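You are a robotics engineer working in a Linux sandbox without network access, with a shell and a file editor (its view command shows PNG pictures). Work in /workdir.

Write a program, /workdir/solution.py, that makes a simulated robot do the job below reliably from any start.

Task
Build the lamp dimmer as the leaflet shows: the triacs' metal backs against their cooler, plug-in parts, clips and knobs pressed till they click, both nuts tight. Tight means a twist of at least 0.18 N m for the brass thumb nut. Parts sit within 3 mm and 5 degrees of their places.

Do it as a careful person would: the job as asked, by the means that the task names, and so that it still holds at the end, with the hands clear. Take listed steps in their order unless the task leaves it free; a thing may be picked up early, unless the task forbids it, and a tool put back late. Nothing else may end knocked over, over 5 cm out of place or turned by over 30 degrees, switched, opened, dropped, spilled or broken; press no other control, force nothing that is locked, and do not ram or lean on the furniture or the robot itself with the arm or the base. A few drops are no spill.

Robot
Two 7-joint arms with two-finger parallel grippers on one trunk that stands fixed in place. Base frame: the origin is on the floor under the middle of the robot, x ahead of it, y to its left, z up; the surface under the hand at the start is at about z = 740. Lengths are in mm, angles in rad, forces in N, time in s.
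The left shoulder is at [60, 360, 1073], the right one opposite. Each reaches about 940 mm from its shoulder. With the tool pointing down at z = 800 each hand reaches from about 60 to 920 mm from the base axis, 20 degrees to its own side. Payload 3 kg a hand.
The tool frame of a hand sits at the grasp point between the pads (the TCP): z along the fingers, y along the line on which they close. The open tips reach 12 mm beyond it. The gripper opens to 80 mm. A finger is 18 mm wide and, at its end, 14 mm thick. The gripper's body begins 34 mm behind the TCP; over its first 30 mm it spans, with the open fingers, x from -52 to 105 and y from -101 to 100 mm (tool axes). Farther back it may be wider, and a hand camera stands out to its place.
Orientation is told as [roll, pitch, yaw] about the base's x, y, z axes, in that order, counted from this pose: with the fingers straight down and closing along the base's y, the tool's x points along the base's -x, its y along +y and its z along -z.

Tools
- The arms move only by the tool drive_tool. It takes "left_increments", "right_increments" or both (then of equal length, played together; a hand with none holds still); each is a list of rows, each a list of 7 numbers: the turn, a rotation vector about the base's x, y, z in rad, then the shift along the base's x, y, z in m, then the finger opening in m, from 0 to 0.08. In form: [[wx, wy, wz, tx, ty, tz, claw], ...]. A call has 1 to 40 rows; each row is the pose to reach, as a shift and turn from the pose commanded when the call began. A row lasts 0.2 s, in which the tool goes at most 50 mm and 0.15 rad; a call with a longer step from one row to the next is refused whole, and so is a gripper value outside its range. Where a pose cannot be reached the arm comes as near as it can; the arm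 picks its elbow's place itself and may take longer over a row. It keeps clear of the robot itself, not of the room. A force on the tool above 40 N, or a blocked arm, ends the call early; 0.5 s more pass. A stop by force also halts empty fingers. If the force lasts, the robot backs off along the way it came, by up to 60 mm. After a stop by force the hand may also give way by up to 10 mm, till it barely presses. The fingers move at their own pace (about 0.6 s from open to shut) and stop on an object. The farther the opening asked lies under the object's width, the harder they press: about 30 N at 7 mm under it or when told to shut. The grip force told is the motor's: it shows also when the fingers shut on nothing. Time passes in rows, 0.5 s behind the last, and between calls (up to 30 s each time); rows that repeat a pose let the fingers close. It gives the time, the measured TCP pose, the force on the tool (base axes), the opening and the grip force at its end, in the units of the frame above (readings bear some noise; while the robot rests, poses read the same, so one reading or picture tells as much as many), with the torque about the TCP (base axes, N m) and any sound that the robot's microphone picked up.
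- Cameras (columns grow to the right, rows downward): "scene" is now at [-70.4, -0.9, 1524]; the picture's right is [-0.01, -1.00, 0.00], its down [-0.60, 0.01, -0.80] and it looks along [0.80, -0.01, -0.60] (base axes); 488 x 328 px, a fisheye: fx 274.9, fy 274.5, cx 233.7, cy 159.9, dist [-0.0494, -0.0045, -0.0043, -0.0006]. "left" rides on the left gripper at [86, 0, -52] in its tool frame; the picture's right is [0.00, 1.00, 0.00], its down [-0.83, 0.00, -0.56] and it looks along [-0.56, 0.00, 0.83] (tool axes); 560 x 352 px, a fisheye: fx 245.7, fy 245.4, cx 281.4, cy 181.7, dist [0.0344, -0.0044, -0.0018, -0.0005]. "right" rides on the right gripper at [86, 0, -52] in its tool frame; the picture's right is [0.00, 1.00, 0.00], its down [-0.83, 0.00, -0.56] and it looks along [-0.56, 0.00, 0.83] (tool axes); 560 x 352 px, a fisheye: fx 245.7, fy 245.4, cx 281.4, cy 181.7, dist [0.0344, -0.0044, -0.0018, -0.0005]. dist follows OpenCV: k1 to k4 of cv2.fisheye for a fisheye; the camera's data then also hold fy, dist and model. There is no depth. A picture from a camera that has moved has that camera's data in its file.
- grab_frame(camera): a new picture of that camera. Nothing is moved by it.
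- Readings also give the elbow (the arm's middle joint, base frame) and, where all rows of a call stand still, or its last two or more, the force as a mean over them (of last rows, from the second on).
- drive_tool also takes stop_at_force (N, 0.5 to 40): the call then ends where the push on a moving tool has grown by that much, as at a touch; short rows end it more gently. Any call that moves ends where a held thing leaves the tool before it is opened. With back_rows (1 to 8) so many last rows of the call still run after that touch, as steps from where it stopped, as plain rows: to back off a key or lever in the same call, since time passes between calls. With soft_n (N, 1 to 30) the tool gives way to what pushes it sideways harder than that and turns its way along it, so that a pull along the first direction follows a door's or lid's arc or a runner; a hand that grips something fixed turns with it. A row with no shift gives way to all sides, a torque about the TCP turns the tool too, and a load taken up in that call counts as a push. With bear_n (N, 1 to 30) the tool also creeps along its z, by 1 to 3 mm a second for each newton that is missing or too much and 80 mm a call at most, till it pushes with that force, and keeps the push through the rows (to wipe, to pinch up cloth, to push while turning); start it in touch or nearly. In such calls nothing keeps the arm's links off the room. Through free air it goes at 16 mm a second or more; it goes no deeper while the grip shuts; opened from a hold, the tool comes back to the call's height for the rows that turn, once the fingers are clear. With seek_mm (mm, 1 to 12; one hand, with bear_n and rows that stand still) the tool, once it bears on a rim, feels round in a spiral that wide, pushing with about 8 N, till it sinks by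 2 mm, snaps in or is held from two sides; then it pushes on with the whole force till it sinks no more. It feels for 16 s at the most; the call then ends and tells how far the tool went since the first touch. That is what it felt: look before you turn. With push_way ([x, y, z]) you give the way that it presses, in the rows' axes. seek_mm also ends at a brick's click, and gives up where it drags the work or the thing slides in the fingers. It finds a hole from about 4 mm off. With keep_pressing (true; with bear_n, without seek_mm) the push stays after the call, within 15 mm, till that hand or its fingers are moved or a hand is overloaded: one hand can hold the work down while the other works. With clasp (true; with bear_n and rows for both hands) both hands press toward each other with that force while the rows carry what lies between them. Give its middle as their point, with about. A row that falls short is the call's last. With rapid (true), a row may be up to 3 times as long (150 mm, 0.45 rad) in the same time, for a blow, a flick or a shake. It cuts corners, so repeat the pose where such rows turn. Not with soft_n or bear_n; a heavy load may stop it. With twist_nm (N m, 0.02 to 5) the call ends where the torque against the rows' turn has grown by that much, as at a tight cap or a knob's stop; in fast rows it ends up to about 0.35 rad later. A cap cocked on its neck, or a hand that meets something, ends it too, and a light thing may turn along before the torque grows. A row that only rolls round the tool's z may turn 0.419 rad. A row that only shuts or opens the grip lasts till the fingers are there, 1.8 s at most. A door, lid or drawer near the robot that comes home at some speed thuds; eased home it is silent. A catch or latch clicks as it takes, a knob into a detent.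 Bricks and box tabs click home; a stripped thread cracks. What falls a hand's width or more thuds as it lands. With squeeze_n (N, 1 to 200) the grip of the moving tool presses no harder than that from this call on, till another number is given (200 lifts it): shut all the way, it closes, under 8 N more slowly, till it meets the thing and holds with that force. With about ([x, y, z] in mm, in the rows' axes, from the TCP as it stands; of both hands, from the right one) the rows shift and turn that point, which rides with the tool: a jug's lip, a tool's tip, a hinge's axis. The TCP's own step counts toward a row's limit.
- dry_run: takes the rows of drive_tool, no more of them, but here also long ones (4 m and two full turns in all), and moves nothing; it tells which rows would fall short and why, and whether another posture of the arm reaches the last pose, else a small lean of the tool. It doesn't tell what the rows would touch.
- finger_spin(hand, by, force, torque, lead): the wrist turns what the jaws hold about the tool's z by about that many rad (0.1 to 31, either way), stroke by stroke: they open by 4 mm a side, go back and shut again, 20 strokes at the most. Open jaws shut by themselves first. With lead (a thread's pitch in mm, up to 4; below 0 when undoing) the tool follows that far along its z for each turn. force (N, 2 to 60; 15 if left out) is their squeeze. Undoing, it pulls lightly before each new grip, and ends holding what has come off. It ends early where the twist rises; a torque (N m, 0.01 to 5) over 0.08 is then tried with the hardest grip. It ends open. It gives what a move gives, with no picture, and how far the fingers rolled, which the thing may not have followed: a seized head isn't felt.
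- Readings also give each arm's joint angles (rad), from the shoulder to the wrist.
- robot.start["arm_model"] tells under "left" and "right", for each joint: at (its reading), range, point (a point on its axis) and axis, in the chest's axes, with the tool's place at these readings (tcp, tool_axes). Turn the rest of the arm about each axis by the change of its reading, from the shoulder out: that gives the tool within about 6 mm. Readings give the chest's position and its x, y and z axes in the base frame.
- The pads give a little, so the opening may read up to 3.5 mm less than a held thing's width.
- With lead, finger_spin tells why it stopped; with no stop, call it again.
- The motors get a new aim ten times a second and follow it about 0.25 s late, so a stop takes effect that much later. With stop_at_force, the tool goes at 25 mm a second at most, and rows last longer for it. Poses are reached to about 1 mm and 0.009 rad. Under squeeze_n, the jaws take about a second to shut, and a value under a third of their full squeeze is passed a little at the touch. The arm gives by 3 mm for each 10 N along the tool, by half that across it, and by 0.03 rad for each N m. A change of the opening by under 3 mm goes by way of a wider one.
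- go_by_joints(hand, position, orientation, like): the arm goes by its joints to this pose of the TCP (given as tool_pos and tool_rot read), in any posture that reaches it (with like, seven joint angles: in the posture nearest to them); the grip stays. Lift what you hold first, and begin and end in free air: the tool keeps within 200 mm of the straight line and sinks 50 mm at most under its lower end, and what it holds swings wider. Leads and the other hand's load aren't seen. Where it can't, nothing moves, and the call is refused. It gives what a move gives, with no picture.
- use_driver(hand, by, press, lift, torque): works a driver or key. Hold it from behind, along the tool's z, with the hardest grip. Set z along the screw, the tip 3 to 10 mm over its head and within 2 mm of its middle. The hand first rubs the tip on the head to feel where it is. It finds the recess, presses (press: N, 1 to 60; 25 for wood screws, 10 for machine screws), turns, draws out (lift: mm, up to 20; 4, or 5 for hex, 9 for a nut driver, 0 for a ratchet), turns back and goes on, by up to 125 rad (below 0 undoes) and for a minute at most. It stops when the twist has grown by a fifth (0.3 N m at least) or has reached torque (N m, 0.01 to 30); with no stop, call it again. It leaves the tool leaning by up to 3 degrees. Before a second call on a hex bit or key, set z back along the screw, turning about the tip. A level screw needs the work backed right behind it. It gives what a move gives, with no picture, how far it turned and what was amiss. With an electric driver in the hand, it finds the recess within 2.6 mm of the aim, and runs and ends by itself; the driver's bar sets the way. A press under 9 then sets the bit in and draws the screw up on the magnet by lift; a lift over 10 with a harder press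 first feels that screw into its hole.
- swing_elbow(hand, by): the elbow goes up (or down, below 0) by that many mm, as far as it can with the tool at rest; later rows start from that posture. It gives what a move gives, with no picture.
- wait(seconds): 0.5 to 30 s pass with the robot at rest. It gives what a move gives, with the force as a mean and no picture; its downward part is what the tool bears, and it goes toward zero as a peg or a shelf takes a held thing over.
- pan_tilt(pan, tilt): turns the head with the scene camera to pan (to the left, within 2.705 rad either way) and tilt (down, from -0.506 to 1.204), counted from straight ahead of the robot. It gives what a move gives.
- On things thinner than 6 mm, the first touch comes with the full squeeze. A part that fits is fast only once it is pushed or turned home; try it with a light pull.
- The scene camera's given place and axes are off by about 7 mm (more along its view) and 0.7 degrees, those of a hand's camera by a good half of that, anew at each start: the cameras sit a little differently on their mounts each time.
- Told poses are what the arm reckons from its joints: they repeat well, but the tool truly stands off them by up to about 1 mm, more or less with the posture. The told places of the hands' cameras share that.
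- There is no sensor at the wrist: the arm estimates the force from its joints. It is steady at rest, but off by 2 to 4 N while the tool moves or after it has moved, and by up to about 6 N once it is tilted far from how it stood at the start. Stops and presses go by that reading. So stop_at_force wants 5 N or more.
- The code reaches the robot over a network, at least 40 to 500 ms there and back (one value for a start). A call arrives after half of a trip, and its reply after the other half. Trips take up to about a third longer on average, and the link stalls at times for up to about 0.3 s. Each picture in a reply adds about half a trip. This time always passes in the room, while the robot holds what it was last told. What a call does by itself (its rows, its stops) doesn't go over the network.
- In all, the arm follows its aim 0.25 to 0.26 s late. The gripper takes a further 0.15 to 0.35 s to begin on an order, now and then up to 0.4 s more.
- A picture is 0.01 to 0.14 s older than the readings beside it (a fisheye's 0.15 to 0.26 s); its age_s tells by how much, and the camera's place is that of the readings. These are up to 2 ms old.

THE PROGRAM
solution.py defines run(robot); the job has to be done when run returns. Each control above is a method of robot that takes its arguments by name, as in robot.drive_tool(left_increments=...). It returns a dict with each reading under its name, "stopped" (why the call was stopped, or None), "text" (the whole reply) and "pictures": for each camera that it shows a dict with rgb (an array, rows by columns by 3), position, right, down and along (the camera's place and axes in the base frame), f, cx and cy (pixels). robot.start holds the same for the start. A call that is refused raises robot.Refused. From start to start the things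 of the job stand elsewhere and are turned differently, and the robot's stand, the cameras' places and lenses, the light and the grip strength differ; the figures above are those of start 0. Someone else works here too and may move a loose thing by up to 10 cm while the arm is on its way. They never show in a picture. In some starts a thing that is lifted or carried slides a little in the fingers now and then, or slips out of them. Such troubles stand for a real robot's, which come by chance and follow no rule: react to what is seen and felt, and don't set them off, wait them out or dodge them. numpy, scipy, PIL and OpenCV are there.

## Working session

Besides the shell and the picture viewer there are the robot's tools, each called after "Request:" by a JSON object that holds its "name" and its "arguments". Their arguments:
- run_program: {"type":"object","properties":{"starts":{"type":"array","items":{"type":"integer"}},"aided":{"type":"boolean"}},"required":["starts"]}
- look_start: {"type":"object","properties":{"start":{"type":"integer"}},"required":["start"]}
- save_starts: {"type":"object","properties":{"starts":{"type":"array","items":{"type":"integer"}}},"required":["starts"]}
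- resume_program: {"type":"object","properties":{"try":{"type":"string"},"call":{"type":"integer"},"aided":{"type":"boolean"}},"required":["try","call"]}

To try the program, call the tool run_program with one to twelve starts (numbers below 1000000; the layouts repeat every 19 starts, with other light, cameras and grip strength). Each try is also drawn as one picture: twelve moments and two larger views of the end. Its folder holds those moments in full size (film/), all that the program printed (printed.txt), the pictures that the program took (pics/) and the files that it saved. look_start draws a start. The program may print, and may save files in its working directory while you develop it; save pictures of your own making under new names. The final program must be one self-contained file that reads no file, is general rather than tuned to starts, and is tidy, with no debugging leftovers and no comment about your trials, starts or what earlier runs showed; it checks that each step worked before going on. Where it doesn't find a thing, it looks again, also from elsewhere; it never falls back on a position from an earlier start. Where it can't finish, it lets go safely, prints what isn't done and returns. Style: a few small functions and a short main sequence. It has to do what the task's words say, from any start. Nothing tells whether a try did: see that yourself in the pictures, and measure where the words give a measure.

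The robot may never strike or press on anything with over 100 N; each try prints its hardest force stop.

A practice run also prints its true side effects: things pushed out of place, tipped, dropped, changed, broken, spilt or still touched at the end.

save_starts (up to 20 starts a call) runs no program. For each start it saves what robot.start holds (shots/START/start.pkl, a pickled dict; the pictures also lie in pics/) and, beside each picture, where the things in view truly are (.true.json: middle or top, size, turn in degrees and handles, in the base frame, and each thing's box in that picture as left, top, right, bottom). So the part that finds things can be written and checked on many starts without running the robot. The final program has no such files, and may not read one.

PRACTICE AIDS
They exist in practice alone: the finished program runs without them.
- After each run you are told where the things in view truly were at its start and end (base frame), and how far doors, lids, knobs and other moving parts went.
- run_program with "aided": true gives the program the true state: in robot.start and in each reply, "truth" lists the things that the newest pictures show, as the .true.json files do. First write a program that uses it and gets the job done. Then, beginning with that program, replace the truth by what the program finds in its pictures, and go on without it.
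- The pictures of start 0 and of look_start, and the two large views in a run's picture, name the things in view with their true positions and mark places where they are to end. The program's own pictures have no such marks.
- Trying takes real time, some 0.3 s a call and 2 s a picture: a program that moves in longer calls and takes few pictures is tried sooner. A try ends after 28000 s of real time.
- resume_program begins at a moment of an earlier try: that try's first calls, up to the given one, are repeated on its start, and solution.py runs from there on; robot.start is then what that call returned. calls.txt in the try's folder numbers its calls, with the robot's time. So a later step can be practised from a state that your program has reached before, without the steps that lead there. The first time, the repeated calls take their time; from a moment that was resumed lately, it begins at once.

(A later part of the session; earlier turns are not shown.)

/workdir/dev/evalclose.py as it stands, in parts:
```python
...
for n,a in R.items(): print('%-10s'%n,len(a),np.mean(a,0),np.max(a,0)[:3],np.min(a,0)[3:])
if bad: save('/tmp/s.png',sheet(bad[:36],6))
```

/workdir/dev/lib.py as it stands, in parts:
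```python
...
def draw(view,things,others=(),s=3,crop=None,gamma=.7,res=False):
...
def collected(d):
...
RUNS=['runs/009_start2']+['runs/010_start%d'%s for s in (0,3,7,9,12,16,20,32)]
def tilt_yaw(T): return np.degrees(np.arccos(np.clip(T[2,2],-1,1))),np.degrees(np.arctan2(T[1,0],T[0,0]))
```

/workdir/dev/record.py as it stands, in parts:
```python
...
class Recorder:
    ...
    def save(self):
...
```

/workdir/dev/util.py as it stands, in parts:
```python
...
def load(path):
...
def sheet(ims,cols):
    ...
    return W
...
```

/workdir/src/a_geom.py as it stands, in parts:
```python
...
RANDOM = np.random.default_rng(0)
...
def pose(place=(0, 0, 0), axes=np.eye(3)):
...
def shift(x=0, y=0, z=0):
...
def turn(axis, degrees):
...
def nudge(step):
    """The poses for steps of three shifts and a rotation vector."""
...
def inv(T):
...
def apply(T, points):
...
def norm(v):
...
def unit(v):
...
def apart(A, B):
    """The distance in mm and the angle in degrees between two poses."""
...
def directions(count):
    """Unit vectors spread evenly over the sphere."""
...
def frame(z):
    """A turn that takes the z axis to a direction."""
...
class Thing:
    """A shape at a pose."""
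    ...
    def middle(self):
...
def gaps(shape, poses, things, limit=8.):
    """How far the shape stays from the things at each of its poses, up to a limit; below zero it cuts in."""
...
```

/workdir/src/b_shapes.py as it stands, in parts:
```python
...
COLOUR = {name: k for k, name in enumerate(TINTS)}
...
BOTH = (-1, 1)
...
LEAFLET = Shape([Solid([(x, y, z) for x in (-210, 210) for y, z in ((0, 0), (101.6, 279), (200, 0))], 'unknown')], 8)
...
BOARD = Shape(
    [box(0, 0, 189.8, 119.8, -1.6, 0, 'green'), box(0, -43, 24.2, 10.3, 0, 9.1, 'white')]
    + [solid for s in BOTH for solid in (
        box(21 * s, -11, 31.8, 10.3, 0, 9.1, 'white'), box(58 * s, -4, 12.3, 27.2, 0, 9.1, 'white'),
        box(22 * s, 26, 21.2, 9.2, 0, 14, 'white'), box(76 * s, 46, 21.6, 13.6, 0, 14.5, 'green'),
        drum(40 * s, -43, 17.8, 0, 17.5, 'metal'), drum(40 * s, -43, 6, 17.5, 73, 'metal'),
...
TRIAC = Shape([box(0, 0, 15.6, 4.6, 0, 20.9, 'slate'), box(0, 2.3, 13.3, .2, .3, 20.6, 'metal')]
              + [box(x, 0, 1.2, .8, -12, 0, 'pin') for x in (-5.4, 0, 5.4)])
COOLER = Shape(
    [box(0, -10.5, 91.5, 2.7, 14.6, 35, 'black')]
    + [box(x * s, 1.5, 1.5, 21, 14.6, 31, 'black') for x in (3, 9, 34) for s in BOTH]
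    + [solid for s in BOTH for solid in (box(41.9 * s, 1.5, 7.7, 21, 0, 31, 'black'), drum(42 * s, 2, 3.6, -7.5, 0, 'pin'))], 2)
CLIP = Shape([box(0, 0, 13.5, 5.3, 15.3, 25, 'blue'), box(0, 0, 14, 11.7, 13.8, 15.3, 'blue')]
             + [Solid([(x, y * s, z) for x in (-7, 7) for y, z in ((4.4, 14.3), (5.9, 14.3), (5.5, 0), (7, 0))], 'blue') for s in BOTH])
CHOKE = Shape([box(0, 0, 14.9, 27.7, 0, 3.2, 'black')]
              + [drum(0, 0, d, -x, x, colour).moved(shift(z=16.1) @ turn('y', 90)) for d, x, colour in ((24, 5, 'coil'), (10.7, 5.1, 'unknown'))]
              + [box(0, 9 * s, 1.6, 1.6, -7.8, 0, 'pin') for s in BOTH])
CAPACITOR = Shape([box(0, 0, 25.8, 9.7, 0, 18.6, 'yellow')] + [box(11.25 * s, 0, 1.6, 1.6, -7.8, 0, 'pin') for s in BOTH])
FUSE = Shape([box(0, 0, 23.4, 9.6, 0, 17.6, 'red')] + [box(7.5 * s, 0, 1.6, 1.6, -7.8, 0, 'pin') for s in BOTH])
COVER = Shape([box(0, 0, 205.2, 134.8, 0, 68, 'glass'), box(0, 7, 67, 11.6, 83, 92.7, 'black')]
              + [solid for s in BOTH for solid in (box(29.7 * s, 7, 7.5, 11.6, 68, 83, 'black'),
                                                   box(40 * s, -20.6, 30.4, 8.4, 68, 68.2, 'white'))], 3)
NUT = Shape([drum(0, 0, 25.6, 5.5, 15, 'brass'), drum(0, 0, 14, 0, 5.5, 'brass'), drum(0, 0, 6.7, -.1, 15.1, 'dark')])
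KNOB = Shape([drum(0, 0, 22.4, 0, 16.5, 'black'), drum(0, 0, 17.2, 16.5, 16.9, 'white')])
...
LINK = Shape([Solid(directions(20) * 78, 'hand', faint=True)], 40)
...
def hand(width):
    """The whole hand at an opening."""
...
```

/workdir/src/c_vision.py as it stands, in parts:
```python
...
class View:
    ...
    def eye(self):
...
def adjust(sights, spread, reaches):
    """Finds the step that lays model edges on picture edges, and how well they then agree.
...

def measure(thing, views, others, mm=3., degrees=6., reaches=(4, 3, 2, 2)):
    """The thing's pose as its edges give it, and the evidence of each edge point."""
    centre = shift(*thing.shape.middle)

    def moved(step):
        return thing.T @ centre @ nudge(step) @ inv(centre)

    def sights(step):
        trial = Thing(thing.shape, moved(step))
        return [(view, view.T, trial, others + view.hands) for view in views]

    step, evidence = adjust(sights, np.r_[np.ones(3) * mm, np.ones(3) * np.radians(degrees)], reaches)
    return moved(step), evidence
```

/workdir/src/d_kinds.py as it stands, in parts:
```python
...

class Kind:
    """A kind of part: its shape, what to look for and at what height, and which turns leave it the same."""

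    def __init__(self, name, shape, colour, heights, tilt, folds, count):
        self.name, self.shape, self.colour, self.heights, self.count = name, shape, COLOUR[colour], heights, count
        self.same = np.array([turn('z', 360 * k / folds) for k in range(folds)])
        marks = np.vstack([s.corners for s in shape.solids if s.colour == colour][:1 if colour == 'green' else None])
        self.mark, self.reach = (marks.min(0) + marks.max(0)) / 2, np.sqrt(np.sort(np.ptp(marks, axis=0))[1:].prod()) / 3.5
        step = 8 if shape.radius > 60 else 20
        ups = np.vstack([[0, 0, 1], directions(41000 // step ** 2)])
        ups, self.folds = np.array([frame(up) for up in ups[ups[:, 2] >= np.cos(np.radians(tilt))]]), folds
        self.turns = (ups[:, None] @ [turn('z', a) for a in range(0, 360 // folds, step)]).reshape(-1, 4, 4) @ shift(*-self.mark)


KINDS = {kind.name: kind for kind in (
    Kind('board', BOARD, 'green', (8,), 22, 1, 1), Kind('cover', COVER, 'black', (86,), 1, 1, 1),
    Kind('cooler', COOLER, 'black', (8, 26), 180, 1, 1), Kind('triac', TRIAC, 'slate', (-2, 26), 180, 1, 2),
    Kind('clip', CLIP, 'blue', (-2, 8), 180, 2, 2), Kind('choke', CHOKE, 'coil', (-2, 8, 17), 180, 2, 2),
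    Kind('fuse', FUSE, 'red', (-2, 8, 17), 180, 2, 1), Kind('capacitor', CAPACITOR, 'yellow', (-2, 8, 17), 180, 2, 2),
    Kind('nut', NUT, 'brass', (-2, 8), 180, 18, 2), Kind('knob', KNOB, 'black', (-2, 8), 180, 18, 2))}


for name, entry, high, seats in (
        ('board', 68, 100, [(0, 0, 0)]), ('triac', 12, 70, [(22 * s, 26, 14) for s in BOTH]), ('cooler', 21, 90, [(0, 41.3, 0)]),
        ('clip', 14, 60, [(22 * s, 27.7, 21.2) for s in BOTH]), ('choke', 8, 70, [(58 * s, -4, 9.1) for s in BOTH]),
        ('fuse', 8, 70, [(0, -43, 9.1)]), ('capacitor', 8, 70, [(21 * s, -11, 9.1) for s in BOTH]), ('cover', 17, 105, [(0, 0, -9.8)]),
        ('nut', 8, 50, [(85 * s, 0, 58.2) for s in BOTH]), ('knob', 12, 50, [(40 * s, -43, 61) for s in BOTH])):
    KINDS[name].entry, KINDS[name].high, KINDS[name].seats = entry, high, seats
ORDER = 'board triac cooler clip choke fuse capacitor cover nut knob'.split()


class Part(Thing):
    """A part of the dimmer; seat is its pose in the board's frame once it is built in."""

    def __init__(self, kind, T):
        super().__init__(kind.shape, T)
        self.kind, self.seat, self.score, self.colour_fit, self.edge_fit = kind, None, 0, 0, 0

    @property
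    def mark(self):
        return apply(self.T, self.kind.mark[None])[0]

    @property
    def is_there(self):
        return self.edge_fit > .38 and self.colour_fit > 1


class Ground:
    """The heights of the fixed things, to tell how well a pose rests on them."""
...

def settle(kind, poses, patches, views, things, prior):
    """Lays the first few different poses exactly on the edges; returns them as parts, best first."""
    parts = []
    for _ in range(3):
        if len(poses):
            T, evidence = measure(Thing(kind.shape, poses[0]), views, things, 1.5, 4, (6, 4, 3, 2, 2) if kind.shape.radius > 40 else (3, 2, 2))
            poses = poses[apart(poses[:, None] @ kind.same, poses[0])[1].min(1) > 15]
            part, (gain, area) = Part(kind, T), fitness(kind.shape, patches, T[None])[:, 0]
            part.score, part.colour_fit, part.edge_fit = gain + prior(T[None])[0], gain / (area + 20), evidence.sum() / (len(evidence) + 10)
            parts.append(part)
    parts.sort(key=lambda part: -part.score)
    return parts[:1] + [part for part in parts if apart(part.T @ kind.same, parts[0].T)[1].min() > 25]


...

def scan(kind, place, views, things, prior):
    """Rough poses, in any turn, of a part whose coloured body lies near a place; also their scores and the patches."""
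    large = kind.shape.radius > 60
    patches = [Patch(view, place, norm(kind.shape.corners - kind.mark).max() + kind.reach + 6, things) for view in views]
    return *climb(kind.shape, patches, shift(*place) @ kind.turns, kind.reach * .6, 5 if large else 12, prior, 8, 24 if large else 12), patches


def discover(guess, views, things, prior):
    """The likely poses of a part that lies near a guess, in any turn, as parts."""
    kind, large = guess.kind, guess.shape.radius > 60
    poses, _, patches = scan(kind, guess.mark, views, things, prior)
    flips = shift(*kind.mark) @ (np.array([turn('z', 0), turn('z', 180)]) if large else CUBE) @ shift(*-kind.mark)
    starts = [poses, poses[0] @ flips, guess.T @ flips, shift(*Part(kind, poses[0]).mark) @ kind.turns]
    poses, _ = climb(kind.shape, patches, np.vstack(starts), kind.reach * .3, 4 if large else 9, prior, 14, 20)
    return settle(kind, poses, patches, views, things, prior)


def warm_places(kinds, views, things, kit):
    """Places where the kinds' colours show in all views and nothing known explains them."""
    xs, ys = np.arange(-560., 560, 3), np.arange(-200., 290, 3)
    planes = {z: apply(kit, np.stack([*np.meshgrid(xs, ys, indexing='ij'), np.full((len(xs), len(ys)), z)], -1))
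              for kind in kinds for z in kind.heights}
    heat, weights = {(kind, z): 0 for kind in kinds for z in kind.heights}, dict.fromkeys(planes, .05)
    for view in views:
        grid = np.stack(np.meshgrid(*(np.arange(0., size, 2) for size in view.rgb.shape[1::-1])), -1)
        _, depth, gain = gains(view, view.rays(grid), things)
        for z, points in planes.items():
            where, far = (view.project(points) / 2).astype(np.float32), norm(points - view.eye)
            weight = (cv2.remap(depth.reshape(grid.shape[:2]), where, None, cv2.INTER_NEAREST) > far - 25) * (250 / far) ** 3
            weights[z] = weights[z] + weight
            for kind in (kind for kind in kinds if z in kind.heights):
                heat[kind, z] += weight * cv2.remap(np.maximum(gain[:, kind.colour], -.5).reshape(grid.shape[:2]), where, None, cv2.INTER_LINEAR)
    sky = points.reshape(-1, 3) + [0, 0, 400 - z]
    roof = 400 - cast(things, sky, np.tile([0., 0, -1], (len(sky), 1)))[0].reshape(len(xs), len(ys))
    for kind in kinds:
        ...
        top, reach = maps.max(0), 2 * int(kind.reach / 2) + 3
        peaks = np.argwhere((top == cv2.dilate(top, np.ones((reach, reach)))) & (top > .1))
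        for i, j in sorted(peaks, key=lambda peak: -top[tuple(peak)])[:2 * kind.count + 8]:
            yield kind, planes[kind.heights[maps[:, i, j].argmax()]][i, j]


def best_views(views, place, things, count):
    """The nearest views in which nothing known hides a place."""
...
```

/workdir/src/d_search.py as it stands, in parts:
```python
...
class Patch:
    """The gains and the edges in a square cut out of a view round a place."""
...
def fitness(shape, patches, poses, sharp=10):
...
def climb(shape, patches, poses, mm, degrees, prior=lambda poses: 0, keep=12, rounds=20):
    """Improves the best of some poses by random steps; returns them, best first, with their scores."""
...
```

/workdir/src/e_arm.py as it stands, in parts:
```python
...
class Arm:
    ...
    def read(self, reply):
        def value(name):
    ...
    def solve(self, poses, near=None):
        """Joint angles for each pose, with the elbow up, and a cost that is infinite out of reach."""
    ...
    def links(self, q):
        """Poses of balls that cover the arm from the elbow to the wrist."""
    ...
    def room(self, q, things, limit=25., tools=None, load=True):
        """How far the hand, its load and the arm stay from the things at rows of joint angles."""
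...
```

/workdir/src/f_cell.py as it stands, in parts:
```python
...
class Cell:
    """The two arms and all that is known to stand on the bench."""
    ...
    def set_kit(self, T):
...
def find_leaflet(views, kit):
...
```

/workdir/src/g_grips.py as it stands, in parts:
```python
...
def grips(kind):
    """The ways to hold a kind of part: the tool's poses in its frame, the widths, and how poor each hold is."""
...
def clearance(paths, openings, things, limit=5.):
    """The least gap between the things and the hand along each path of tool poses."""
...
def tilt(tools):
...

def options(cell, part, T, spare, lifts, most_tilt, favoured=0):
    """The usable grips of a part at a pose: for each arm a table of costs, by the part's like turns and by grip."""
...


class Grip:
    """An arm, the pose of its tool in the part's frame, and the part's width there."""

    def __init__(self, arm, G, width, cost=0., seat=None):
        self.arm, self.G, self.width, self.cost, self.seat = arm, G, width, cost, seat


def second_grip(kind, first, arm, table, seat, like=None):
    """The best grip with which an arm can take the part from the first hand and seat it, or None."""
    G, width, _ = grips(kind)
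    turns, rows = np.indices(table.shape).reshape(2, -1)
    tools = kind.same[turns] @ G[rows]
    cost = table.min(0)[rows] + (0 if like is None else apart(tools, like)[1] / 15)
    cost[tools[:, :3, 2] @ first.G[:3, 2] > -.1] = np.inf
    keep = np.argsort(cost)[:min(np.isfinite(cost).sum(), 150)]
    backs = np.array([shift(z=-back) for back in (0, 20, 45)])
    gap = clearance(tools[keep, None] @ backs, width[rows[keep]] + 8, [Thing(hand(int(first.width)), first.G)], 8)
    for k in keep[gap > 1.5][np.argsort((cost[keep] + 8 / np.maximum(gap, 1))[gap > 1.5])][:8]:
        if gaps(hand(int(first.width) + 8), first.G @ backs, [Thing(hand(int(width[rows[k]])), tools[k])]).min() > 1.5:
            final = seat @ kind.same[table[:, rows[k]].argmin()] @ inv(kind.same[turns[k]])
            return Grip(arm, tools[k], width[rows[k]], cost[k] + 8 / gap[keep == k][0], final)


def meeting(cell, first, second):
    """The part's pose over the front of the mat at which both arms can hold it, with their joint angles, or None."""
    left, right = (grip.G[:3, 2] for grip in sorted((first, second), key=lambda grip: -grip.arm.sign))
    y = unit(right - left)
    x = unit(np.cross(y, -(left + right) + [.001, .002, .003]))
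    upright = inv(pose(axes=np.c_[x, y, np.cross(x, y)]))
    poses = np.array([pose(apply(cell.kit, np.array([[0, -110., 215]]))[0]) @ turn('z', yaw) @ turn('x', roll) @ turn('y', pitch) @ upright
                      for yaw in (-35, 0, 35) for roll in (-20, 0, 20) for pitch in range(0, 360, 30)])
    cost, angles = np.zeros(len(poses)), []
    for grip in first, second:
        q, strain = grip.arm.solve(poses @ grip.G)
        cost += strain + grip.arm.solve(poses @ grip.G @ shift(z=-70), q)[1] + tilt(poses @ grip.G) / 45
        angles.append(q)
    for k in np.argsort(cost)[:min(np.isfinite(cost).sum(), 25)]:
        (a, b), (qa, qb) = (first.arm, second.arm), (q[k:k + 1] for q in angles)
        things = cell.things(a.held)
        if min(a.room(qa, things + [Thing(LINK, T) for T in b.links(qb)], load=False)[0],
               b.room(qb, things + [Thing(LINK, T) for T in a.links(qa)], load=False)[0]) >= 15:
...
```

```bash
cd /workdir && export OMP_NUM_THREADS=1 OPENBLAS_NUM_THREADS=1; rm -f runs/*/parts.pkl; (timeout 560 python3 dev/evalplan.py 0 5 > /tmp/a.txt 2>&1 &  timeout 560 python3 dev/evalplan.py 5 9 > /tmp/b.txt 2>&1; wait); cat /tmp/a.txt /tmp/b.txt | grep -v -E "^  (knob|nut|clip|triac) +tilt +[0-9]{1,2} [0-4]\.[0-9] "
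```

```text
runs/009_start2 16
  board     tilt  17 4.4 r w10 tilt 20 place tilt 10 [ -2. -11.  15.] 2.1s
  cooler    tilt  65 5.6 r w20 tilt 45 place tilt 20 [-0.  4. 29.] 3.0s
  clip      tilt   1 7.2 r w14 tilt 1 place tilt 0 [ 0. -0. 28.] 0.9s
  choke     tilt  95 FAIL 0.8s
  choke     tilt  95 FAIL 0.6s
  fuse      tilt  93 9.1 l w24 tilt 17 -> r w10 place tilt 0 [-0.  0. 25.] 1.1s
  capacitor tilt  59 12.5 l w26 tilt 12 -> r w26 place tilt 30 [-0.  9. 24.] 1.2s
  capacitor tilt 180 7.7 l w26 tilt 0 -> r w10 place tilt 10 [-3.  0. 25.] 1.6s
  cover     tilt   0 2.6 l w12 tilt 0 place tilt 0 [-0.  7. 93.] 1.7s
runs/010_start0 16
  board     tilt   0 4.2 r w10 tilt 10 place tilt 10 [ -2. -11.  15.] 0.8s
  cooler    tilt  90 8.6 r w13 tilt 10 -> l w13 place tilt 0 [-40.   2.  31.] 1.5s
  choke     tilt  96 FAIL 0.3s
  choke     tilt  95 FAIL 0.4s
  fuse      tilt  90 9.5 l w18 tilt 20 -> r w24 place tilt 30 [-0.  6. 12.] 0.5s
  capacitor tilt  91 10.6 l w26 tilt 1 -> r w26 place tilt 10 [ 0. -1. 27.] 1.3s
  capacitor tilt  91 14.9 l w19 tilt 51 -> r w10 place tilt 20 [16.  0. 17.] 0.6s
  cover     tilt   1 2.8 l w12 tilt 1 place tilt 0 [-0.  7. 93.] 1.3s
  nut       tilt  10 5.4 r w26 tilt 10 place tilt 0 [-0.  0. 18.] 1.0s
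runs/010_start3 16
  board     tilt   0 4.6 r w10 tilt 10 place tilt 10 [  2. -11.  15.] 0.8s
  triac     tilt 146 FAIL 0.4s
  cooler    tilt   0 2.6 l w24 tilt 0 place tilt 0 [-0.  0. 27.] 1.4s
  choke     tilt  95 FAIL 0.6s
  choke     tilt  91 12.4 r w28 tilt 9 -> l w25 place tilt 10 [ 2. -0. 27.] 1.1s
  fuse      tilt  90 9.7 l w18 tilt 20 -> r w24 place tilt 30 [-0.  6. 12.] 1.0s
  capacitor tilt  91 8.7 r w26 tilt 19 -> l w10 place tilt 10 [-2.  0. 20.] 1.5s
  capacitor tilt 109 8.8 l w26 tilt 1 -> r w10 place tilt 10 [-2.  0. 20.] 1.0s
  cover     tilt   1 2.8 l w12 tilt 10 place tilt 10 [ 0.  7. 90.] 1.3s
  nut       tilt  10 5.6 r w26 tilt 10 place tilt 0 [ 0.  0. 18.] 0.9s
  nut       tilt   9 5.2 l w26 tilt 9 place tilt 0 [-0. -0. 18.] 1.0s
runs/010_start7 16
  board     tilt   8 5.4 r w10 tilt 12 place tilt 20 [ 14. -11.  14.] 0.9s
  cooler    tilt  90 8.0 r w20 tilt 20 -> l w24 place tilt 0 [-0.  0. 38.] 1.6s
  choke     tilt  95 FAIL 0.5s
  choke     tilt  98 12.5 l w28 tilt 8 -> r w25 place tilt 10 [-2.  0. 27.] 0.6s
  fuse      tilt  82 9.1 l w18 tilt 9 -> r w24 place tilt 30 [ 0. -6. 12.] 0.6s
  capacitor tilt  79 10.1 r w19 tilt 16 -> l w26 place tilt 20 [ 0. -6. 26.] 1.2s
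  capacitor tilt  91 FAIL 0.6s
  cover     tilt   1 2.8 l w12 tilt 1 place tilt 0 [-0.  7. 89.] 1.2s
runs/010_start9 16
  board     tilt  10 4.3 r w10 tilt 13 place tilt 10 [  2. -11.  15.] 0.8s
  cooler    tilt  90 9.0 r w20 tilt 40 -> l w24 place tilt 0 [-0.  0. 38.] 1.6s
  clip      tilt   1 5.9 l w5 tilt 21 place tilt 20 [ 3. -0. 29.] 0.7s
  choke     tilt  95 12.1 l w28 tilt 5 -> r w11 place tilt 10 [-0. 11. 31.] 0.6s
  choke     tilt  18 8.1 l w11 tilt 8 place tilt 10 [  0. -11.  31.] 0.6s
  fuse      tilt  91 9.6 l w18 tilt 20 -> r w24 place tilt 30 [-0.  6. 12.] 0.5s
  capacitor tilt  90 FAIL 0.5s
  capacitor tilt  90 10.4 l w26 tilt 20 -> r w10 place tilt 10 [-3.  0. 25.] 0.9s
  cover     tilt   1 2.7 l w12 tilt 10 place tilt 10 [ 0.  7. 90.] 1.2s
runs/010_start12 16
  board     tilt   8 4.2 r w10 tilt 18 place tilt 10 [ -2. -11.  15.] 2.2s
  cooler    tilt   0 2.7 r w24 tilt 0 place tilt 0 [-0.  0. 27.] 3.1s
  choke     tilt  71 FAIL 1.2s
  choke     tilt   0 6.0 l w25 tilt 18 place tilt 18 [-2. -2. 25.] 1.0s
  fuse      tilt  91 9.6 l w18 tilt 19 -> r w24 place tilt 30 [ 0. -6. 12.] 1.0s
  capacitor tilt  90 FAIL 0.9s
  capacitor tilt  90 FAIL 0.6s
  cover     tilt   2 2.8 l w12 tilt 10 place tilt 10 [ 0.  7. 90.] 1.7s
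  nut       tilt  10 5.7 r w26 tilt 10 place tilt 20 [ 1. -1. 16.] 1.1s
runs/010_start16 16
  board     tilt   0 4.1 r w10 tilt 10 place tilt 10 [ -2. -11.  15.] 0.8s
  cooler    tilt  90 8.0 r w20 tilt 20 -> l w24 place tilt 0 [-0.  0. 38.] 1.5s
  choke     tilt  98 FAIL 0.2s
  choke     tilt   1 4.7 r w25 tilt 14 place tilt 15 [-0. -2. 22.] 1.1s
  fuse      tilt  93 8.7 l w24 tilt 7 -> r w10 place tilt 0 [-0.  0. 25.] 0.8s
  capacitor tilt  91 14.3 l w19 tilt 41 -> r w26 place tilt 10 [-0.  7. 25.] 0.5s
  capacitor tilt  91 15.2 l w19 tilt 50 -> r w10 place tilt 20 [16.  0. 17.] 0.6s
  cover     tilt   1 2.7 l w12 tilt 1 place tilt 0 [-0.  7. 93.] 1.2s
runs/010_start20 16
  board     tilt  10 4.4 r w10 tilt 1 place tilt 10 [  2. -11.  15.] 0.9s
  cooler    tilt  90 8.2 r w20 tilt 20 -> l w24 place tilt 0 [-0.  0. 38.] 1.8s
  choke     tilt  95 12.8 r w28 tilt 45 -> l w25 place tilt 10 [ 2.  0. 27.] 0.7s
  choke     tilt  95 FAIL 0.6s
  fuse      tilt  90 9.5 l w18 tilt 20 -> r w24 place tilt 30 [ 0. -6. 12.] 0.8s
  capacitor tilt  90 FAIL 0.5s
  capacitor tilt  88 FAIL 0.6s
  cover     tilt   1 2.9 l w12 tilt 1 place tilt 0 [-0.  7. 89.] 1.2s
runs/010_start32 16
  board     tilt  13 4.2 r w10 tilt 16 place tilt 10 [ -2. -11.  15.] 0.8s
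  cooler    tilt  90 8.0 r w20 tilt 0 -> l w20 place tilt 10 [-0. 11. 27.] 1.5s
  clip      tilt   1 5.9 l w5 tilt 1 place tilt 0 [ 4. -0. 30.] 0.6s
  choke     tilt  94 FAIL 0.7s
  choke     tilt  95 FAIL 0.4s
  fuse      tilt  92 9.7 r w18 tilt 21 -> l w24 place tilt 30 [ 0. -6. 12.] 1.0s
  capacitor tilt  89 9.7 l w19 tilt 1 -> r w26 place tilt 20 [ 0. -6. 26.] 0.9s
  capacitor tilt  91 FAIL 0.4s
  cover     tilt   2 2.6 l w12 tilt 2 place tilt 0 [-0.  7. 93.] 1.2s
```

```bash
cd /workdir && python3 - <<'E'
import json,glob,numpy as np
S={'dimmer board':'board','dimmer cover':'cover','triac cooler':'cooler','power triac':'triac','spring clip':'clip','ring choke':'choke','plug-in fuse':'fuse','mains capacitor':'cap','brass thumb nut':'nut','dimmer knob':'knob'}
for n in range(19):
    T={}
    for f in glob.glob('/workdir/shots/%d/**/*.true.json'%n,recursive=True):
        d=json.load(open(f)); d=d if isinstance(d,list) else d.get('things',d)
        for t in d: T[(t['name'],tuple(round(x) for x in t['centre']))]=t
    L=list(T.values()); tr=[t for t in L if t['name']=='power triac']; kx=tr[0]['centre'][0]+115; ky=np.mean([t['centre'][1] for t in tr])+182.5
    o=[]
    for a in L:
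        if S[a['name']] in('board','cover','cooler'):
            y=np.radians(a['yaw']); R=np.array([[np.cos(y),np.sin(y)],[-np.sin(y),np.cos(y)]])
            for b in L:
                if b is not a and S[b['name']] not in ('board','cover'):
                    d=(np.abs(R@(np.array(b['centre'][:2])-a['centre'][:2]))-np.array(a['size'][:2])/2).max()
                    if d<28 and not (S[a['name']]=='board'): o.append('%s~%s %.0f'%(S[a['name']],S[b['name']],d))
                    elif d<10: o.append('%s~%s %.0f z%.0f'%(S[a['name']],S[b['name']],d,b['centre'][2]))
    sm=[t for t in L if S[t['name']] not in('board','cover','cooler')]
    for i,a in enumerate(sm):
        for b in sm[:i]:
            d=np.linalg.norm(np.array(a['centre'][:2])-b['centre'][:2])
            if d<38: o.append('%s-%s %.0f'%(S[a['name']],S[b['name']],d))
    P=np.array([[ky-t['centre'][1],t['centre'][0]-kx] for t in L])
    print(n,'kit %.0f %.0f'%(kx,ky),'X %.0f..%.0f Y %.0f..%.0f'%(P[:,0].min(),P[:,0].max(),P[:,1].min(),P[:,1].max()),'; '.join(o))
E
```

```text
0 kit 705 15 X -365..390 Y -147..137 
1 kit 705 -35 X -293..371 Y -182..131 
2 kit 655 -35 X -370..374 Y -179..134 clip-clip 37
3 kit 555 65 X -333..390 Y -184..98 fuse-choke 37
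4 kit 605 15 X -294..375 Y -176..139 cooler~clip 23; clip-triac 32
5 kit 605 65 X -375..438 Y -178..154 
6 kit 705 65 X -385..371 Y -166..111 cover~knob 26
7 kit 705 65 X -372..445 Y -185..158 cooler~clip 19; clip-triac 28
8 kit 605 65 X -403..473 Y -150..158 
9 kit 655 15 X -413..413 Y -156..110 
10 kit 655 65 X -401..374 Y -148..179 clip-triac 36
11 kit 555 15 X -400..352 Y -186..105 
12 kit 705 15 X -392..364 Y -178..75 
13 kit 655 -35 X -376..343 Y -181..168 
14 kit 605 65 X -387..305 Y -162..114 
15 kit 755 15 X -384..424 Y -144..127 
16 kit 605 -35 X -340..366 Y -178..157 
17 kit 605 65 X -386..329 Y -185..139 cooler~nut 25
18 kit 555 65 X -416..390 Y -154..145 cooler~clip 20
```

```bash
cd /workdir && cp -r src /tmp/src_old && python3 - <<'E'
import re
def sub(f,a,b):
    s=open(f).read(); assert s.count(a)==1,(f,a,s.count(a)); open(f,'w').write(s.replace(a,b))
def between(f,a,b,new):
    s=open(f).read(); i=s.index(a); j=s.index(b,i) if b else len(s); open(f,'w').write(s[:i]+new+s[j:])
open('dev/ed.py','w').write('''import os; os.chdir('/workdir')
def sub(f,a,b):
    f='src/'+f+'.py' if '/' not in f else f
    s=open(f).read(); assert s.count(a)==1,(f,a,s.count(a)); open(f,'w').write(s.replace(a,b))
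def between(f,a,b,new):
    f='src/'+f+'.py' if '/' not in f else f
    s=open(f).read(); i=s.index(a); j=s.index(b,i) if b else len(s); open(f,'w').write(s[:i]+new+s[j:])
''')
between('src/c_vision.py','def measure(',None,'''def measure(thing, views, others, mm=1.5, degrees=4., axes=np.eye(4), reaches=(3, 2, 2)):
    """The thing's pose as its edges give it, and the evidence of each edge point."""
    centre = pose(thing.middle, axes[:3, :3])

    def moved(step):
        return centre @ nudge(step) @ inv(centre) @ thing.T

    def sights(step):
        trial = Thing(thing.shape, moved(step))
        return [(view, view.T, trial, others + view.hands) for view in views]

    step, evidence = adjust(sights, spreads(mm, degrees), reaches)
    return moved(step), evidence


def spreads(mm, degrees):
    return np.r_[np.ones(3) * mm, np.ones(3) * np.radians(degrees)]
''')
between('src/d_kinds.py','class Kind:','class Part(','''class Kind:
    """A kind of part.

    It is looked for by a colour, at some heights over the mat, leaning by up to tilt; folds turns about z
    leave it the same. Its seats lie in the board's frame; entry is how far over a seat it first touches."""

    def __init__(self, name, shape, colour, heights, tilt, folds, seats, entry, clicks=False):
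        self.name, self.shape, self.colour, self.heights = name, shape, COLOUR[colour], heights
        self.folds, self.entry, self.clicks, self.large = folds, entry, clicks, shape.radius > 60
        self.seats = [shift(seats[0] * side, *seats[1:]) for side in (BOTH if seats[0] else (1,))]
        self.same = np.array([turn('z', 360 * k / folds) for k in range(folds)])
        marks = np.vstack([s.corners for s in shape.solids if s.colour == colour][:1 if colour == 'green' else None])
        self.mark, self.reach = (marks.min(0) + marks.max(0)) / 2, np.sqrt(np.sort(np.ptp(marks, axis=0))[1:].prod()) / 3.5
        step = 8 if self.large else 20
        ups = np.vstack([[0, 0, 1], directions(41000 // step ** 2)])
        ups = np.array([frame(up) for up in ups[ups[:, 2] >= np.cos(np.radians(tilt))]])
        self.turns = (ups[:, None] @ [turn('z', a) for a in range(0, 360 // folds, step)]).reshape(-1, 4, 4) @ shift(*-self.mark)


# In the order of the leaflet.
KINDS = {kind.name: kind for kind in (
    Kind('board', BOARD, 'green', (8,), 22, 1, (0, 0, 0), 68),
    Kind('triac', TRIAC, 'slate', (-2, 26), 180, 1, (22, 26, 14), 12, clicks=True),
    Kind('cooler', COOLER, 'black', (8, 26), 180, 1, (0, 41.3, 0), 21),
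    Kind('clip', CLIP, 'blue', (-2, 8), 180, 2, (22, 27.7, 21.2), 14, clicks=True),
    Kind('choke', CHOKE, 'coil', (-2, 8, 17), 180, 2, (58, -4, 9.1), 8, clicks=True),
    Kind('fuse', FUSE, 'red', (-2, 8, 17), 180, 2, (0, -43, 9.1), 8, clicks=True),
    Kind('capacitor', CAPACITOR, 'yellow', (-2, 8, 17), 180, 2, (21, -11, 9.1), 8, clicks=True),
    Kind('cover', COVER, 'black', (86,), 1, 1, (0, 0, -9.8), 17),
    Kind('nut', NUT, 'brass', (-2, 8), 180, 18, (85, 0, 58.2), 8),
    Kind('knob', KNOB, 'black', (-2, 8), 180, 18, (40, -43, 61), 12, clicks=True))}


''')
between('src/d_kinds.py','def settle(','def scan(','''def settle(kind, poses, patches, views, things, prior, *leeway):
    """Lays the first few different poses exactly on the edges; returns them as parts, best first."""
    parts, reaches = [], (6, 4, 3, 2, 2) if kind.shape.radius > 40 else (3, 2, 2)
    for _ in range(3):
        if len(poses):
            T, evidence = measure(Thing(kind.shape, poses[0]), views, things, *leeway, reaches=reaches)
            poses = poses[apart(poses[:, None] @ kind.same, poses[0])[1].min(1) > 15]
            part, (gain, area) = Part(kind, T), fitness(kind.shape, patches, T[None])[:, 0]
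            part.score, part.colour_fit, part.edge_fit = gain + prior(T[None])[0], gain / (area + 20), evidence.sum() / (len(evidence) + 10)
            parts.append(part)
    parts.sort(key=lambda part: -part.score)
    return parts[:1] + [part for part in parts if apart(part.T @ kind.same, parts[0].T)[1].min() > 25]


def track(part, views, things, mm=1., degrees=2., axes=np.eye(4)):
    """The part where the views show it: likely within the spreads of where it was, but maybe several times as far."""
    patches = [Patch(view, part.middle, part.shape.radius + 8 * np.max(mm) + 4, things) for view in views]
    centre, spread = pose(part.middle, axes[:3, :3]), spreads(mm, degrees)

    def prior(poses):
        change = inv(centre) @ poses @ inv(part.T) @ centre
        step = np.c_[change[:, :3, 3], Rotation.from_matrix(change[:, :3, :3]).as_rotvec()]
        return -1.5 * part.shape.radius * np.log1p((step / spread) ** 2 / 2).sum(1)

    steps = RANDOM.normal(size=(800, 6)) * spread ** 2 / spreads(np.max(mm), np.max(degrees)) * np.linspace(0, 6, 800)[:, None]
    poses, _ = climb(part.shape, patches, centre @ nudge(steps) @ inv(centre) @ part.T, np.max(mm), np.max(degrees), prior, 5, 14)
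    return settle(part.kind, poses, patches, views, things, prior, mm, np.divide(degrees, 2), axes)[0]


''')
sub('src/d_kinds.py',"    large = kind.shape.radius > 60\n    patches","    patches")
sub('src/d_kinds.py',"5 if large else 12, prior, 8, 24 if large else 12), patches","5 if kind.large else 12, prior, 8, 24 if kind.large else 12), patches")
sub('src/d_kinds.py',"kind, large = guess.kind, guess.shape.radius > 60","kind, large = guess.kind, guess.kind.large")
sub('src/d_kinds.py',"[:2 * kind.count + 8]","[:2 * len(kind.seats) + 8]")
between('src/g_grips.py','def options(',None,'''class Grip:
    """An arm, the pose of its tool in the part's frame, the part's width there, and where the tool is to go."""

    def __init__(self, arm, G, width, cost=0., tool=None, number=None):
        self.arm, self.G, self.width, self.cost, self.tool, self.number = arm, G, width, cost, tool, number

    @property
    def seat(self):
        return self.tool @ inv(self.G)


def options(cell, part, T, spare, lifts, most_tilt, favoured=()):
    """The grips with which the arms can come to a part at a pose, and lift it from there; best first."""
    G, width, cost = grips(part.kind)
    number, things = np.tile(np.arange(len(G)), part.kind.folds), cell.things(part)
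    G = (part.kind.same[:, None] @ G).reshape(-1, 4, 4)
    tools = T @ G
    cost = np.where(tilt(tools) <= most_tilt, cost[number] + (tilt(tools) / 40) ** 2 + .3 * RANDOM.random(len(G)), np.inf)
    cost[apply(tools, hand(20).corners)[..., 2].min(1) < cell.kit[2, 3] - 7.5] = np.inf
    rows = np.argsort(cost - 3 * np.isin(number, favoured))[:min(np.isfinite(cost).sum(), 1400)]
    paths = np.concatenate([tools[rows, None] @ [shift(z=-back) for back in (0, 12, 30, 60)],
                            [shift(z=up) for up in lifts] @ tools[rows, None]], 1)
    gap = clearance(paths, width[number[rows]] + spare, things, 6)
    cost[rows] += 4 / np.maximum(gap, .5) - .6
    rows, found = rows[gap > 1], []
    for arm in cell.arms if len(rows) else []:
        q, strain = arm.solve(tools[rows])
        strain += arm.solve(shift(z=max(lifts)) @ tools[rows], q)[1] + arm.solve(tools[rows] @ shift(z=-60), q)[1]
        strain[gaps(LINK, arm.links(q), things, 12).reshape(len(q), -1).min(1) < 12] = np.inf
        found += [Grip(arm, G[k], width[number[k]], cost[k] + more / 6, tools[k], number[k])
                  for k, more in zip(rows, strain) if np.isfinite(more)]
    return sorted(found, key=lambda grip: grip.cost)


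def pick_options(cell, part, favoured=()):
    return options(cell, part, part.T, 8, (30, 70), 55, favoured)


def seat_options(cell, part, seat):
    """All grips from which an arm can seat the part, each with the tool's best pose at the seat."""
    found = options(cell, part, seat, 4, (10, 22, part.kind.entry + 35), 2 if part.shape is NUT else 45)
    best = {(grip.arm, grip.number): grip for grip in found[::-1]}
    return [Grip(grip.arm, same @ grip.G, grip.width, grip.cost, grip.tool, grip.number)
            for grip in best.values() for same in part.kind.same]


def between_hands(pairs):
    """For pairs of grips: the least gap when either hand opens and backs off while the other holds the part."""
    gap, backs = np.full(len(pairs), 6.), [shift(z=-back) for back in (0, 18, 45)]
    for order in pairs, [pair[::-1] for pair in pairs]:
        paths = np.array([inv(holding.G) @ leaving.G for holding, leaving in order])[:, None] @ backs
        held, opened = np.array([(holding.width, leaving.width + 8) for holding, leaving in order]).T
        for width in np.unique(held):
            rows = np.flatnonzero((held == width) & (gap > 0))
            gap[rows] = np.minimum(gap[rows], clearance(paths[rows], opened[rows], [Thing(hand(int(width)), np.eye(4))], 6))
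    return gap


def pairings(firsts, seconds, worst=np.inf):
    """The pairs of grips in which one hand can take the part from the other, with their costs; best first."""
    def column(grips, value):
        return np.array([value(grip) for grip in grips], float)

    if not firsts or not seconds:
        return []
    facing = column(firsts, lambda grip: grip.G[:3, 2]) @ column(seconds, lambda grip: grip.G[:3, 2]).T
    cost = column(firsts, lambda grip: grip.cost)[:, None] + column(seconds, lambda grip: grip.cost) + 2 + 3 * np.clip(facing + .5, 0, 1)
    cost[(facing > -.1) | (column(firsts, lambda grip: grip.arm.sign)[:, None] == column(seconds, lambda grip: grip.arm.sign))] = np.inf
    rows, found = np.flatnonzero(cost + 1 < worst), []
    rows = rows[np.argsort(cost.ravel()[rows] + 1.2 * np.log(RANDOM.random(len(rows))))][:12000]
    for chunk in np.split(rows, range(1000, len(rows), 1000)) if len(rows) else []:
        pairs = [(firsts[row // len(seconds)], seconds[row % len(seconds)]) for row in chunk]
        found += [(total + 8 / gap - 1, *pair) for total, gap, pair in zip(cost.ravel()[chunk], between_hands(pairs), pairs) if gap > 1.5]
        if len(found) > 150:
            break
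    return sorted((pairing for pairing in found if pairing[0] < worst), key=lambda pairing: pairing[0])


def meeting(cell, part, first, second):
    """The part's pose low over the mat at which both arms can hold it, with their joint angles, or None."""
    left, right = (grip.G[:3, 2] for grip in sorted((first, second), key=lambda grip: -grip.arm.sign))
    y = unit(right - left)
    x = unit(np.cross(y, -(left + right) + [.001, .002, .003]))
    upright = inv(pose(part.shape.middle, np.c_[x, y, np.cross(x, y)]))
    poses = np.array([pose(apply(cell.kit, np.array([[0, -115., height]]))[0]) @ turn('z', yaw) @ turn('x', roll) @ turn('y', pitch) @ upright
                      for height in (140, 210) for yaw in (-35, 0, 35) for roll in (-20, 0, 20) for pitch in range(0, 360, 30)])
    cost, angles = (poses[:, 2, 3] - cell.kit[2, 3]) / 70, []
    for grip in first, second:
        q, strain = grip.arm.solve(poses @ grip.G)
        cost += strain + grip.arm.solve(poses @ grip.G @ shift(z=-70), q)[1] + tilt(poses @ grip.G) / 45
        angles.append(q)
    for k in np.argsort(cost)[:min(np.isfinite(cost).sum(), 40)]:
        (a, b), (qa, qb) = (first.arm, second.arm), (q[k:k + 1] for q in angles)
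        things = cell.things(part)
        if min(a.room(qa, things + [Thing(LINK, T) for T in b.links(qb)], load=False)[0],
               b.room(qb, things + [Thing(LINK, T) for T in a.links(qa)], load=False)[0]) >= 20:
            return poses[k], qa[0], qb[0]


def plan(cell, part, places):
    """The grip that takes a part and the grip that seats it, which may be the other hand's; or None."""
    picks, best = pick_options(cell, part, [place.number for place in places]), {(place.arm, place.number): place for place in places}
    direct = [(pick.cost + best[pick.arm, pick.number].cost, pick, best[pick.arm, pick.number]) for pick in picks if (pick.arm, pick.number) in best]
    cost, pick, place = min(direct, key=lambda choice: choice[0], default=(np.inf, None, None))
    for _, first, second in pairings(picks[:600], [] if part.kind.large else places, cost - 2)[:60:4]:
        if meeting(cell, part, first, second):
            return first, second
    return pick and (pick, Grip(pick.arm, pick.G, pick.width, place.cost, place.tool))
''')
E
cat > dev/evalplan.py <<'E'
exec(open('/workdir/dev/lib.py').read())
class R: pass
for r in RUNS[int(sys.argv[1]):int(sys.argv[2])]:
    D=collected(r); rob=R(); rob.start=pickle.load(open(r+'/record.pkl','rb'))[0]; cell=Cell(rob); cell.set_kit(D['kit']); cell.ground=Ground(cell.kit)
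    cell.leaflet=[Thing(LEAFLET,find_leaflet(D['survey'],cell.kit))]
    cell.parts=[Part(KINDS[n],T) for n,T in pickle.load(open(r+'/parts.pkl','rb'))]
    print(r,len(cell.parts),D['kit'][:2,3].round())
    for n in KINDS:
        for p,s in zip([p for p in cell.parts if p.kind.name==n],KINDS[n].seats):
            seat=cell.kit@shift(z=21.6)@s; t=time.time()
            if not sys.argv[3:] or n in sys.argv[3:]:
                pl=seat_options(cell,p,seat); t1=time.time()-t; o=plan(cell,p,pl); txt='FAIL %d %d'%(len(pl),len(pick_options(cell,p))) if not o else ''
                if o:
                    a,b=o; txt='%.1f+%.1f %s w%d tilt %.0f %s'%(a.cost,b.cost,a.arm.side[0],a.width,tilt(a.tool),a.G[:3,3].round())+(' -> %s w%d gap %.1f h %.0f'%(b.arm.side[0],b.width,between_hands([o])[0],meeting(cell,p,a,b)[0][2,3]-748) if b.arm is not a.arm else '')+' place tilt %.0f %s'%(tilt(b.tool),b.G[:3,3].round())
                print('  %-9s tilt %3.0f %s %.1f/%.1fs'%(n,tilt_yaw(p.T)[0],txt,t1,time.time()-t),flush=True)
            p.T=seat
E
export OMP_NUM_THREADS=1 OPENBLAS_NUM_THREADS=1; (timeout 560 python3 dev/evalplan.py 0 5 choke fuse capacitor cooler > /tmp/a.txt 2>&1 &  timeout 560 python3 dev/evalplan.py 5 9 choke fuse capacitor cooler > /tmp/b.txt 2>&1; wait); cat /tmp/a.txt /tmp/b.txt
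```

```text
runs/009_start2 16 [655. -35.]
  cooler    tilt  65 4.4+3.7 r w13 tilt 45 [40.  6. 33.] place tilt 20 [40.  6. 33.] 2.9/4.2s
  choke     tilt  95 FAIL 176 0 0.9/1.0s
  choke     tilt  95 FAIL 146 234 0.5/1.2s
  fuse      tilt  93 2.7+2.8 l w24 tilt 17 [-0. 11.  5.] -> r w10 gap 3.2 h 138 place tilt 0 [ 0. -0. 25.] 0.7/1.4s
  capacitor tilt  59 5.4+4.1 r w26 tilt 32 [  0. -12.   2.] -> l w26 gap 4.2 h 134 place tilt 10 [-0. -1. 27.] 0.8/2.0s
  capacitor tilt 180 2.7+2.3 l w10 tilt 10 [ 1.  0. -6.] -> r w10 gap 5.6 h 139 place tilt 10 [-3.  0. 25.] 0.4/2.4s
runs/010_start0 16 [705.  15.]
  cooler    tilt  90 3.8+1.7 r w8 tilt 20 [42.  7.  1.] -> l w24 gap 6.0 h 132 place tilt 0 [-0.  0. 31.] 1.1/2.8s
  choke     tilt  96 FAIL 106 2 0.4/0.6s
  choke     tilt  95 FAIL 116 1 0.4/0.9s
  fuse      tilt  90 2.8+4.4 l w18 tilt 20 [ -0. -12.   9.] -> r w24 gap 4.9 h 135 place tilt 30 [0. 9. 9.] 0.4/1.0s
  capacitor tilt  91 3.9+4.2 l w26 tilt 9 [  0. -10.  -0.] -> r w26 gap 4.4 h 134 place tilt 10 [-0. -1. 27.] 0.4/2.0s
  capacitor tilt  91 8.1+4.7 l w19 tilt 51 [-10. -14.   9.] -> r w10 gap 4.0 h 136 place tilt 20 [16. -0. 17.] 0.4/0.8s
runs/010_start3 16 [555.  65.]
  cooler    tilt   0 1.3+1.9 r w24 tilt 0 [-0.  0. 27.] place tilt 0 [-0.  0. 27.] 1.0/2.6s
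  choke     tilt  95 6.9+5.9 r w28 tilt 5 [10.  0.  2.] -> l w25 gap 4.3 h 130 place tilt 10 [ 2.  0. 27.] 0.4/1.1s
  choke     tilt  91 5.3+5.7 r w28 tilt 19 [ 9.  0. -2.] -> l w25 gap 5.6 h 133 place tilt 10 [ 2. -0. 27.] 0.4/1.6s
  fuse      tilt  90 2.7+4.8 l w18 tilt 20 [  0. -12.   9.] -> r w24 gap 4.5 h 134 place tilt 40 [ 0.  7. 11.] 0.4/1.0s
  capacitor tilt  91 3.6+2.7 r w26 tilt 29 [-0. 10.  4.] -> l w10 gap 5.2 h 136 place tilt 20 [-2.  0. 26.] 0.4/1.3s
  capacitor tilt 109 3.2+2.9 r w26 tilt 11 [-0.  8.  9.] -> l w10 gap 3.2 h 137 place tilt 20 [ 2. -0. 26.] 0.4/1.2s
runs/010_start7 16 [705.  65.]
  cooler    tilt  90 2.9+2.0 r w20 tilt 20 [-0.  6. 13.] -> l w24 gap 4.2 h 132 place tilt 0 [-0.  0. 34.] 1.1/2.8s
  choke     tilt  95 FAIL 102 118 0.4/0.8s
  choke     tilt  98 4.6+5.9 l w28 tilt 8 [-10.   0.   2.] -> r w25 gap 4.3 h 131 place tilt 10 [-2.  0. 27.] 0.5/1.0s
  fuse      tilt  82 2.8+3.9 l w18 tilt 9 [ 2. 11.  9.] -> r w24 gap 4.9 h 135 place tilt 30 [ 0. -6. 12.] 0.5/1.0s
  capacitor tilt  79 2.8+5.4 r w19 tilt 24 [ 0. 12. 10.] -> l w26 gap 4.2 h 137 place tilt 10 [ 0. -3. 26.] 0.5/2.3s
  capacitor tilt  91 FAIL 306 58 0.5/1.0s
runs/010_start9 16 [655.  15.]
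  cooler    tilt  90 3.3+2.5 r w8 tilt 10 [42.  8.  2.] -> l w20 gap 6.0 h 127 place tilt 10 [-0.  4. 35.] 1.2/3.1s
  choke     tilt  95 4.6+5.6 l w28 tilt 5 [10. -0. -0.] -> r w25 gap 5.0 h 135 place tilt 10 [ 2. -0. 27.] 0.5/1.0s
  choke     tilt  18 3.2+3.6 l w25 tilt 19 [ 2. -5. 25.] place tilt 31 [ 2. -5. 25.] 0.5/1.3s
  fuse      tilt  91 3.0+4.5 l w18 tilt 20 [  0. -12.   9.] -> r w24 gap 6.0 h 135 place tilt 30 [ 0. 11. 13.] 0.5/1.0s
  capacitor tilt  90 FAIL 480 57 0.5/0.8s
  capacitor tilt  90 6.7+2.0 l w26 tilt 30 [-0.  9. -5.] -> r w10 gap 6.0 h 137 place tilt 10 [-2.  0. 23.] 0.5/1.9s
runs/010_start12 16 [705.  15.]
  cooler    tilt   0 1.4+2.0 r w24 tilt 0 [-0.  0. 27.] place tilt 0 [-0.  0. 27.] 2.8/4.6s
  choke     tilt  71 FAIL 106 261 0.9/1.7s
  choke     tilt   0 2.9+3.7 l w25 tilt 18 [-2. -2. 25.] place tilt 18 [-2. -2. 25.] 0.5/1.7s
  fuse      tilt  91 3.0+3.9 l w18 tilt 19 [-0. 12.  9.] -> r w24 gap 3.8 h 135 place tilt 30 [ 0. -6. 12.] 0.7/1.2s
  capacitor tilt  90 FAIL 444 35 0.8/1.1s
  capacitor tilt  90 FAIL 378 120 0.4/0.9s
runs/010_start16 16 [605. -35.]
  cooler    tilt  90 3.3+2.2 r w20 tilt 40 [-0.  6. 15.] -> l w24 gap 4.6 h 135 place tilt 0 [-0.  0. 36.] 1.0/2.7s
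  choke     tilt  98 FAIL 200 0 0.4/0.5s
  choke     tilt   1 2.6+3.1 r w25 tilt 14 [-0. -2. 22.] place tilt 15 [-0. -2. 22.] 0.4/1.8s
  fuse      tilt  93 2.4+2.8 r w24 tilt 7 [-0. 13.  7.] -> l w10 gap 3.2 h 135 place tilt 0 [ 0. -0. 25.] 0.4/1.2s
  capacitor tilt  91 7.1+6.0 l w19 tilt 41 [  6. -13.   9.] -> r w26 gap 3.2 h 136 place tilt 30 [-0.  9. 24.] 0.4/0.9s
  capacitor tilt  91 9.0+4.6 l w19 tilt 50 [-10. -14.  10.] -> r w10 gap 4.0 h 137 place tilt 20 [16. -0. 17.] 0.4/0.8s
runs/010_start20 16 [705. -35.]
  cooler    tilt  90 4.0+2.0 r w8 tilt 30 [-42.   6.  -0.] -> l w24 gap 6.0 h 134 place tilt 0 [-0.  0. 27.] 1.1/2.7s
  choke     tilt  95 5.5+5.8 r w28 tilt 45 [-8.  0. -2.] -> l w25 gap 5.1 h 137 place tilt 10 [ 2.  0. 27.] 0.5/1.0s
  choke     tilt  95 6.4+5.7 l w28 tilt 25 [-10.   0.   0.] -> r w25 gap 3.5 h 134 place tilt 10 [-2.  0. 27.] 0.4/1.1s
  fuse      tilt  90 6.5+5.3 l w24 tilt 50 [-0.  9. 20.] place tilt 40 [-0.  9. 20.] 0.4/0.7s
  capacitor tilt  90 FAIL 410 0 0.4/0.7s
  capacitor tilt  88 FAIL 396 33 0.4/0.9s
runs/010_start32 16 [655. -35.]
  cooler    tilt  90 3.9+1.7 r w8 tilt 30 [42. -9.  1.] -> l w24 gap 6.0 h 129 place tilt 0 [-0.  0. 31.] 1.0/2.5s
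  choke     tilt  94 5.7+6.7 r w28 tilt 26 [ 8. -0.  2.] -> l w11 gap 6.0 h 139 place tilt 10 [ 0. 11. 33.] 0.5/1.5s
  choke     tilt  95 FAIL 146 47 0.5/0.8s
  fuse      tilt  92 3.3+3.8 r w18 tilt 19 [ 0. 12.  9.] -> l w24 gap 3.8 h 136 place tilt 30 [ 0. -6. 12.] 0.4/1.0s
  capacitor tilt  89 2.4+5.8 l w19 tilt 1 [ 0. 10.  9.] -> r w26 gap 4.2 h 136 place tilt 20 [ 0. -2. 27.] 0.4/1.4s
  capacitor tilt  91 FAIL 396 0 0.5/0.7s
```

```bash
cd /workdir && export OMP_NUM_THREADS=1 OPENBLAS_NUM_THREADS=1; cat > /tmp/v.py <<'E'
exec(open('/workdir/dev/lib.py').read())
ims=[]
for i,n,k in ((0,'choke',0),(0,'choke',1),(1,'choke',0),(1,'choke',1),(1,'capacitor',1),(3,'choke',0),(3,'capacitor',1),(4,'capacitor',0),(5,'choke',0),(5,'capacitor',0),(5,'capacitor',1),(6,'choke',0),(6,'capacitor',0),(6,'capacitor',1),(7,'capacitor',0),(7,'capacitor',1),(8,'choke',1),(8,'capacitor',1)):
    r=RUNS[i]; D=collected(r); P=[Part(KINDS[a],T) for a,T in pickle.load(open(r+'/parts.pkl','rb'))]
    p=[q for q in P if q.kind.name==n][k]
    V=[V for t,V in D['close'] if norm(p.middle-t['centre'])<12]; V=V[0] if V else best_views(D['survey'],p.mark,D['fixed'],1)
    v=V[0]; im=cv2.resize(draw(v,[p],s=3,crop=float(min(170,70*245/norm(v.eye-p.middle)))),(300,300),interpolation=cv2.INTER_AREA)
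    cv2.putText(im,'%s %s %s'%(r[9:],n[:3],apply(inv(D['kit']),p.middle[None])[0].round()),(2,14),0,.45,(255,255,0)); ims.append(im)
save('/tmp/s.png',sheet(ims,6))
E
python3 /tmp/v.py
```

```text
(no output)
```

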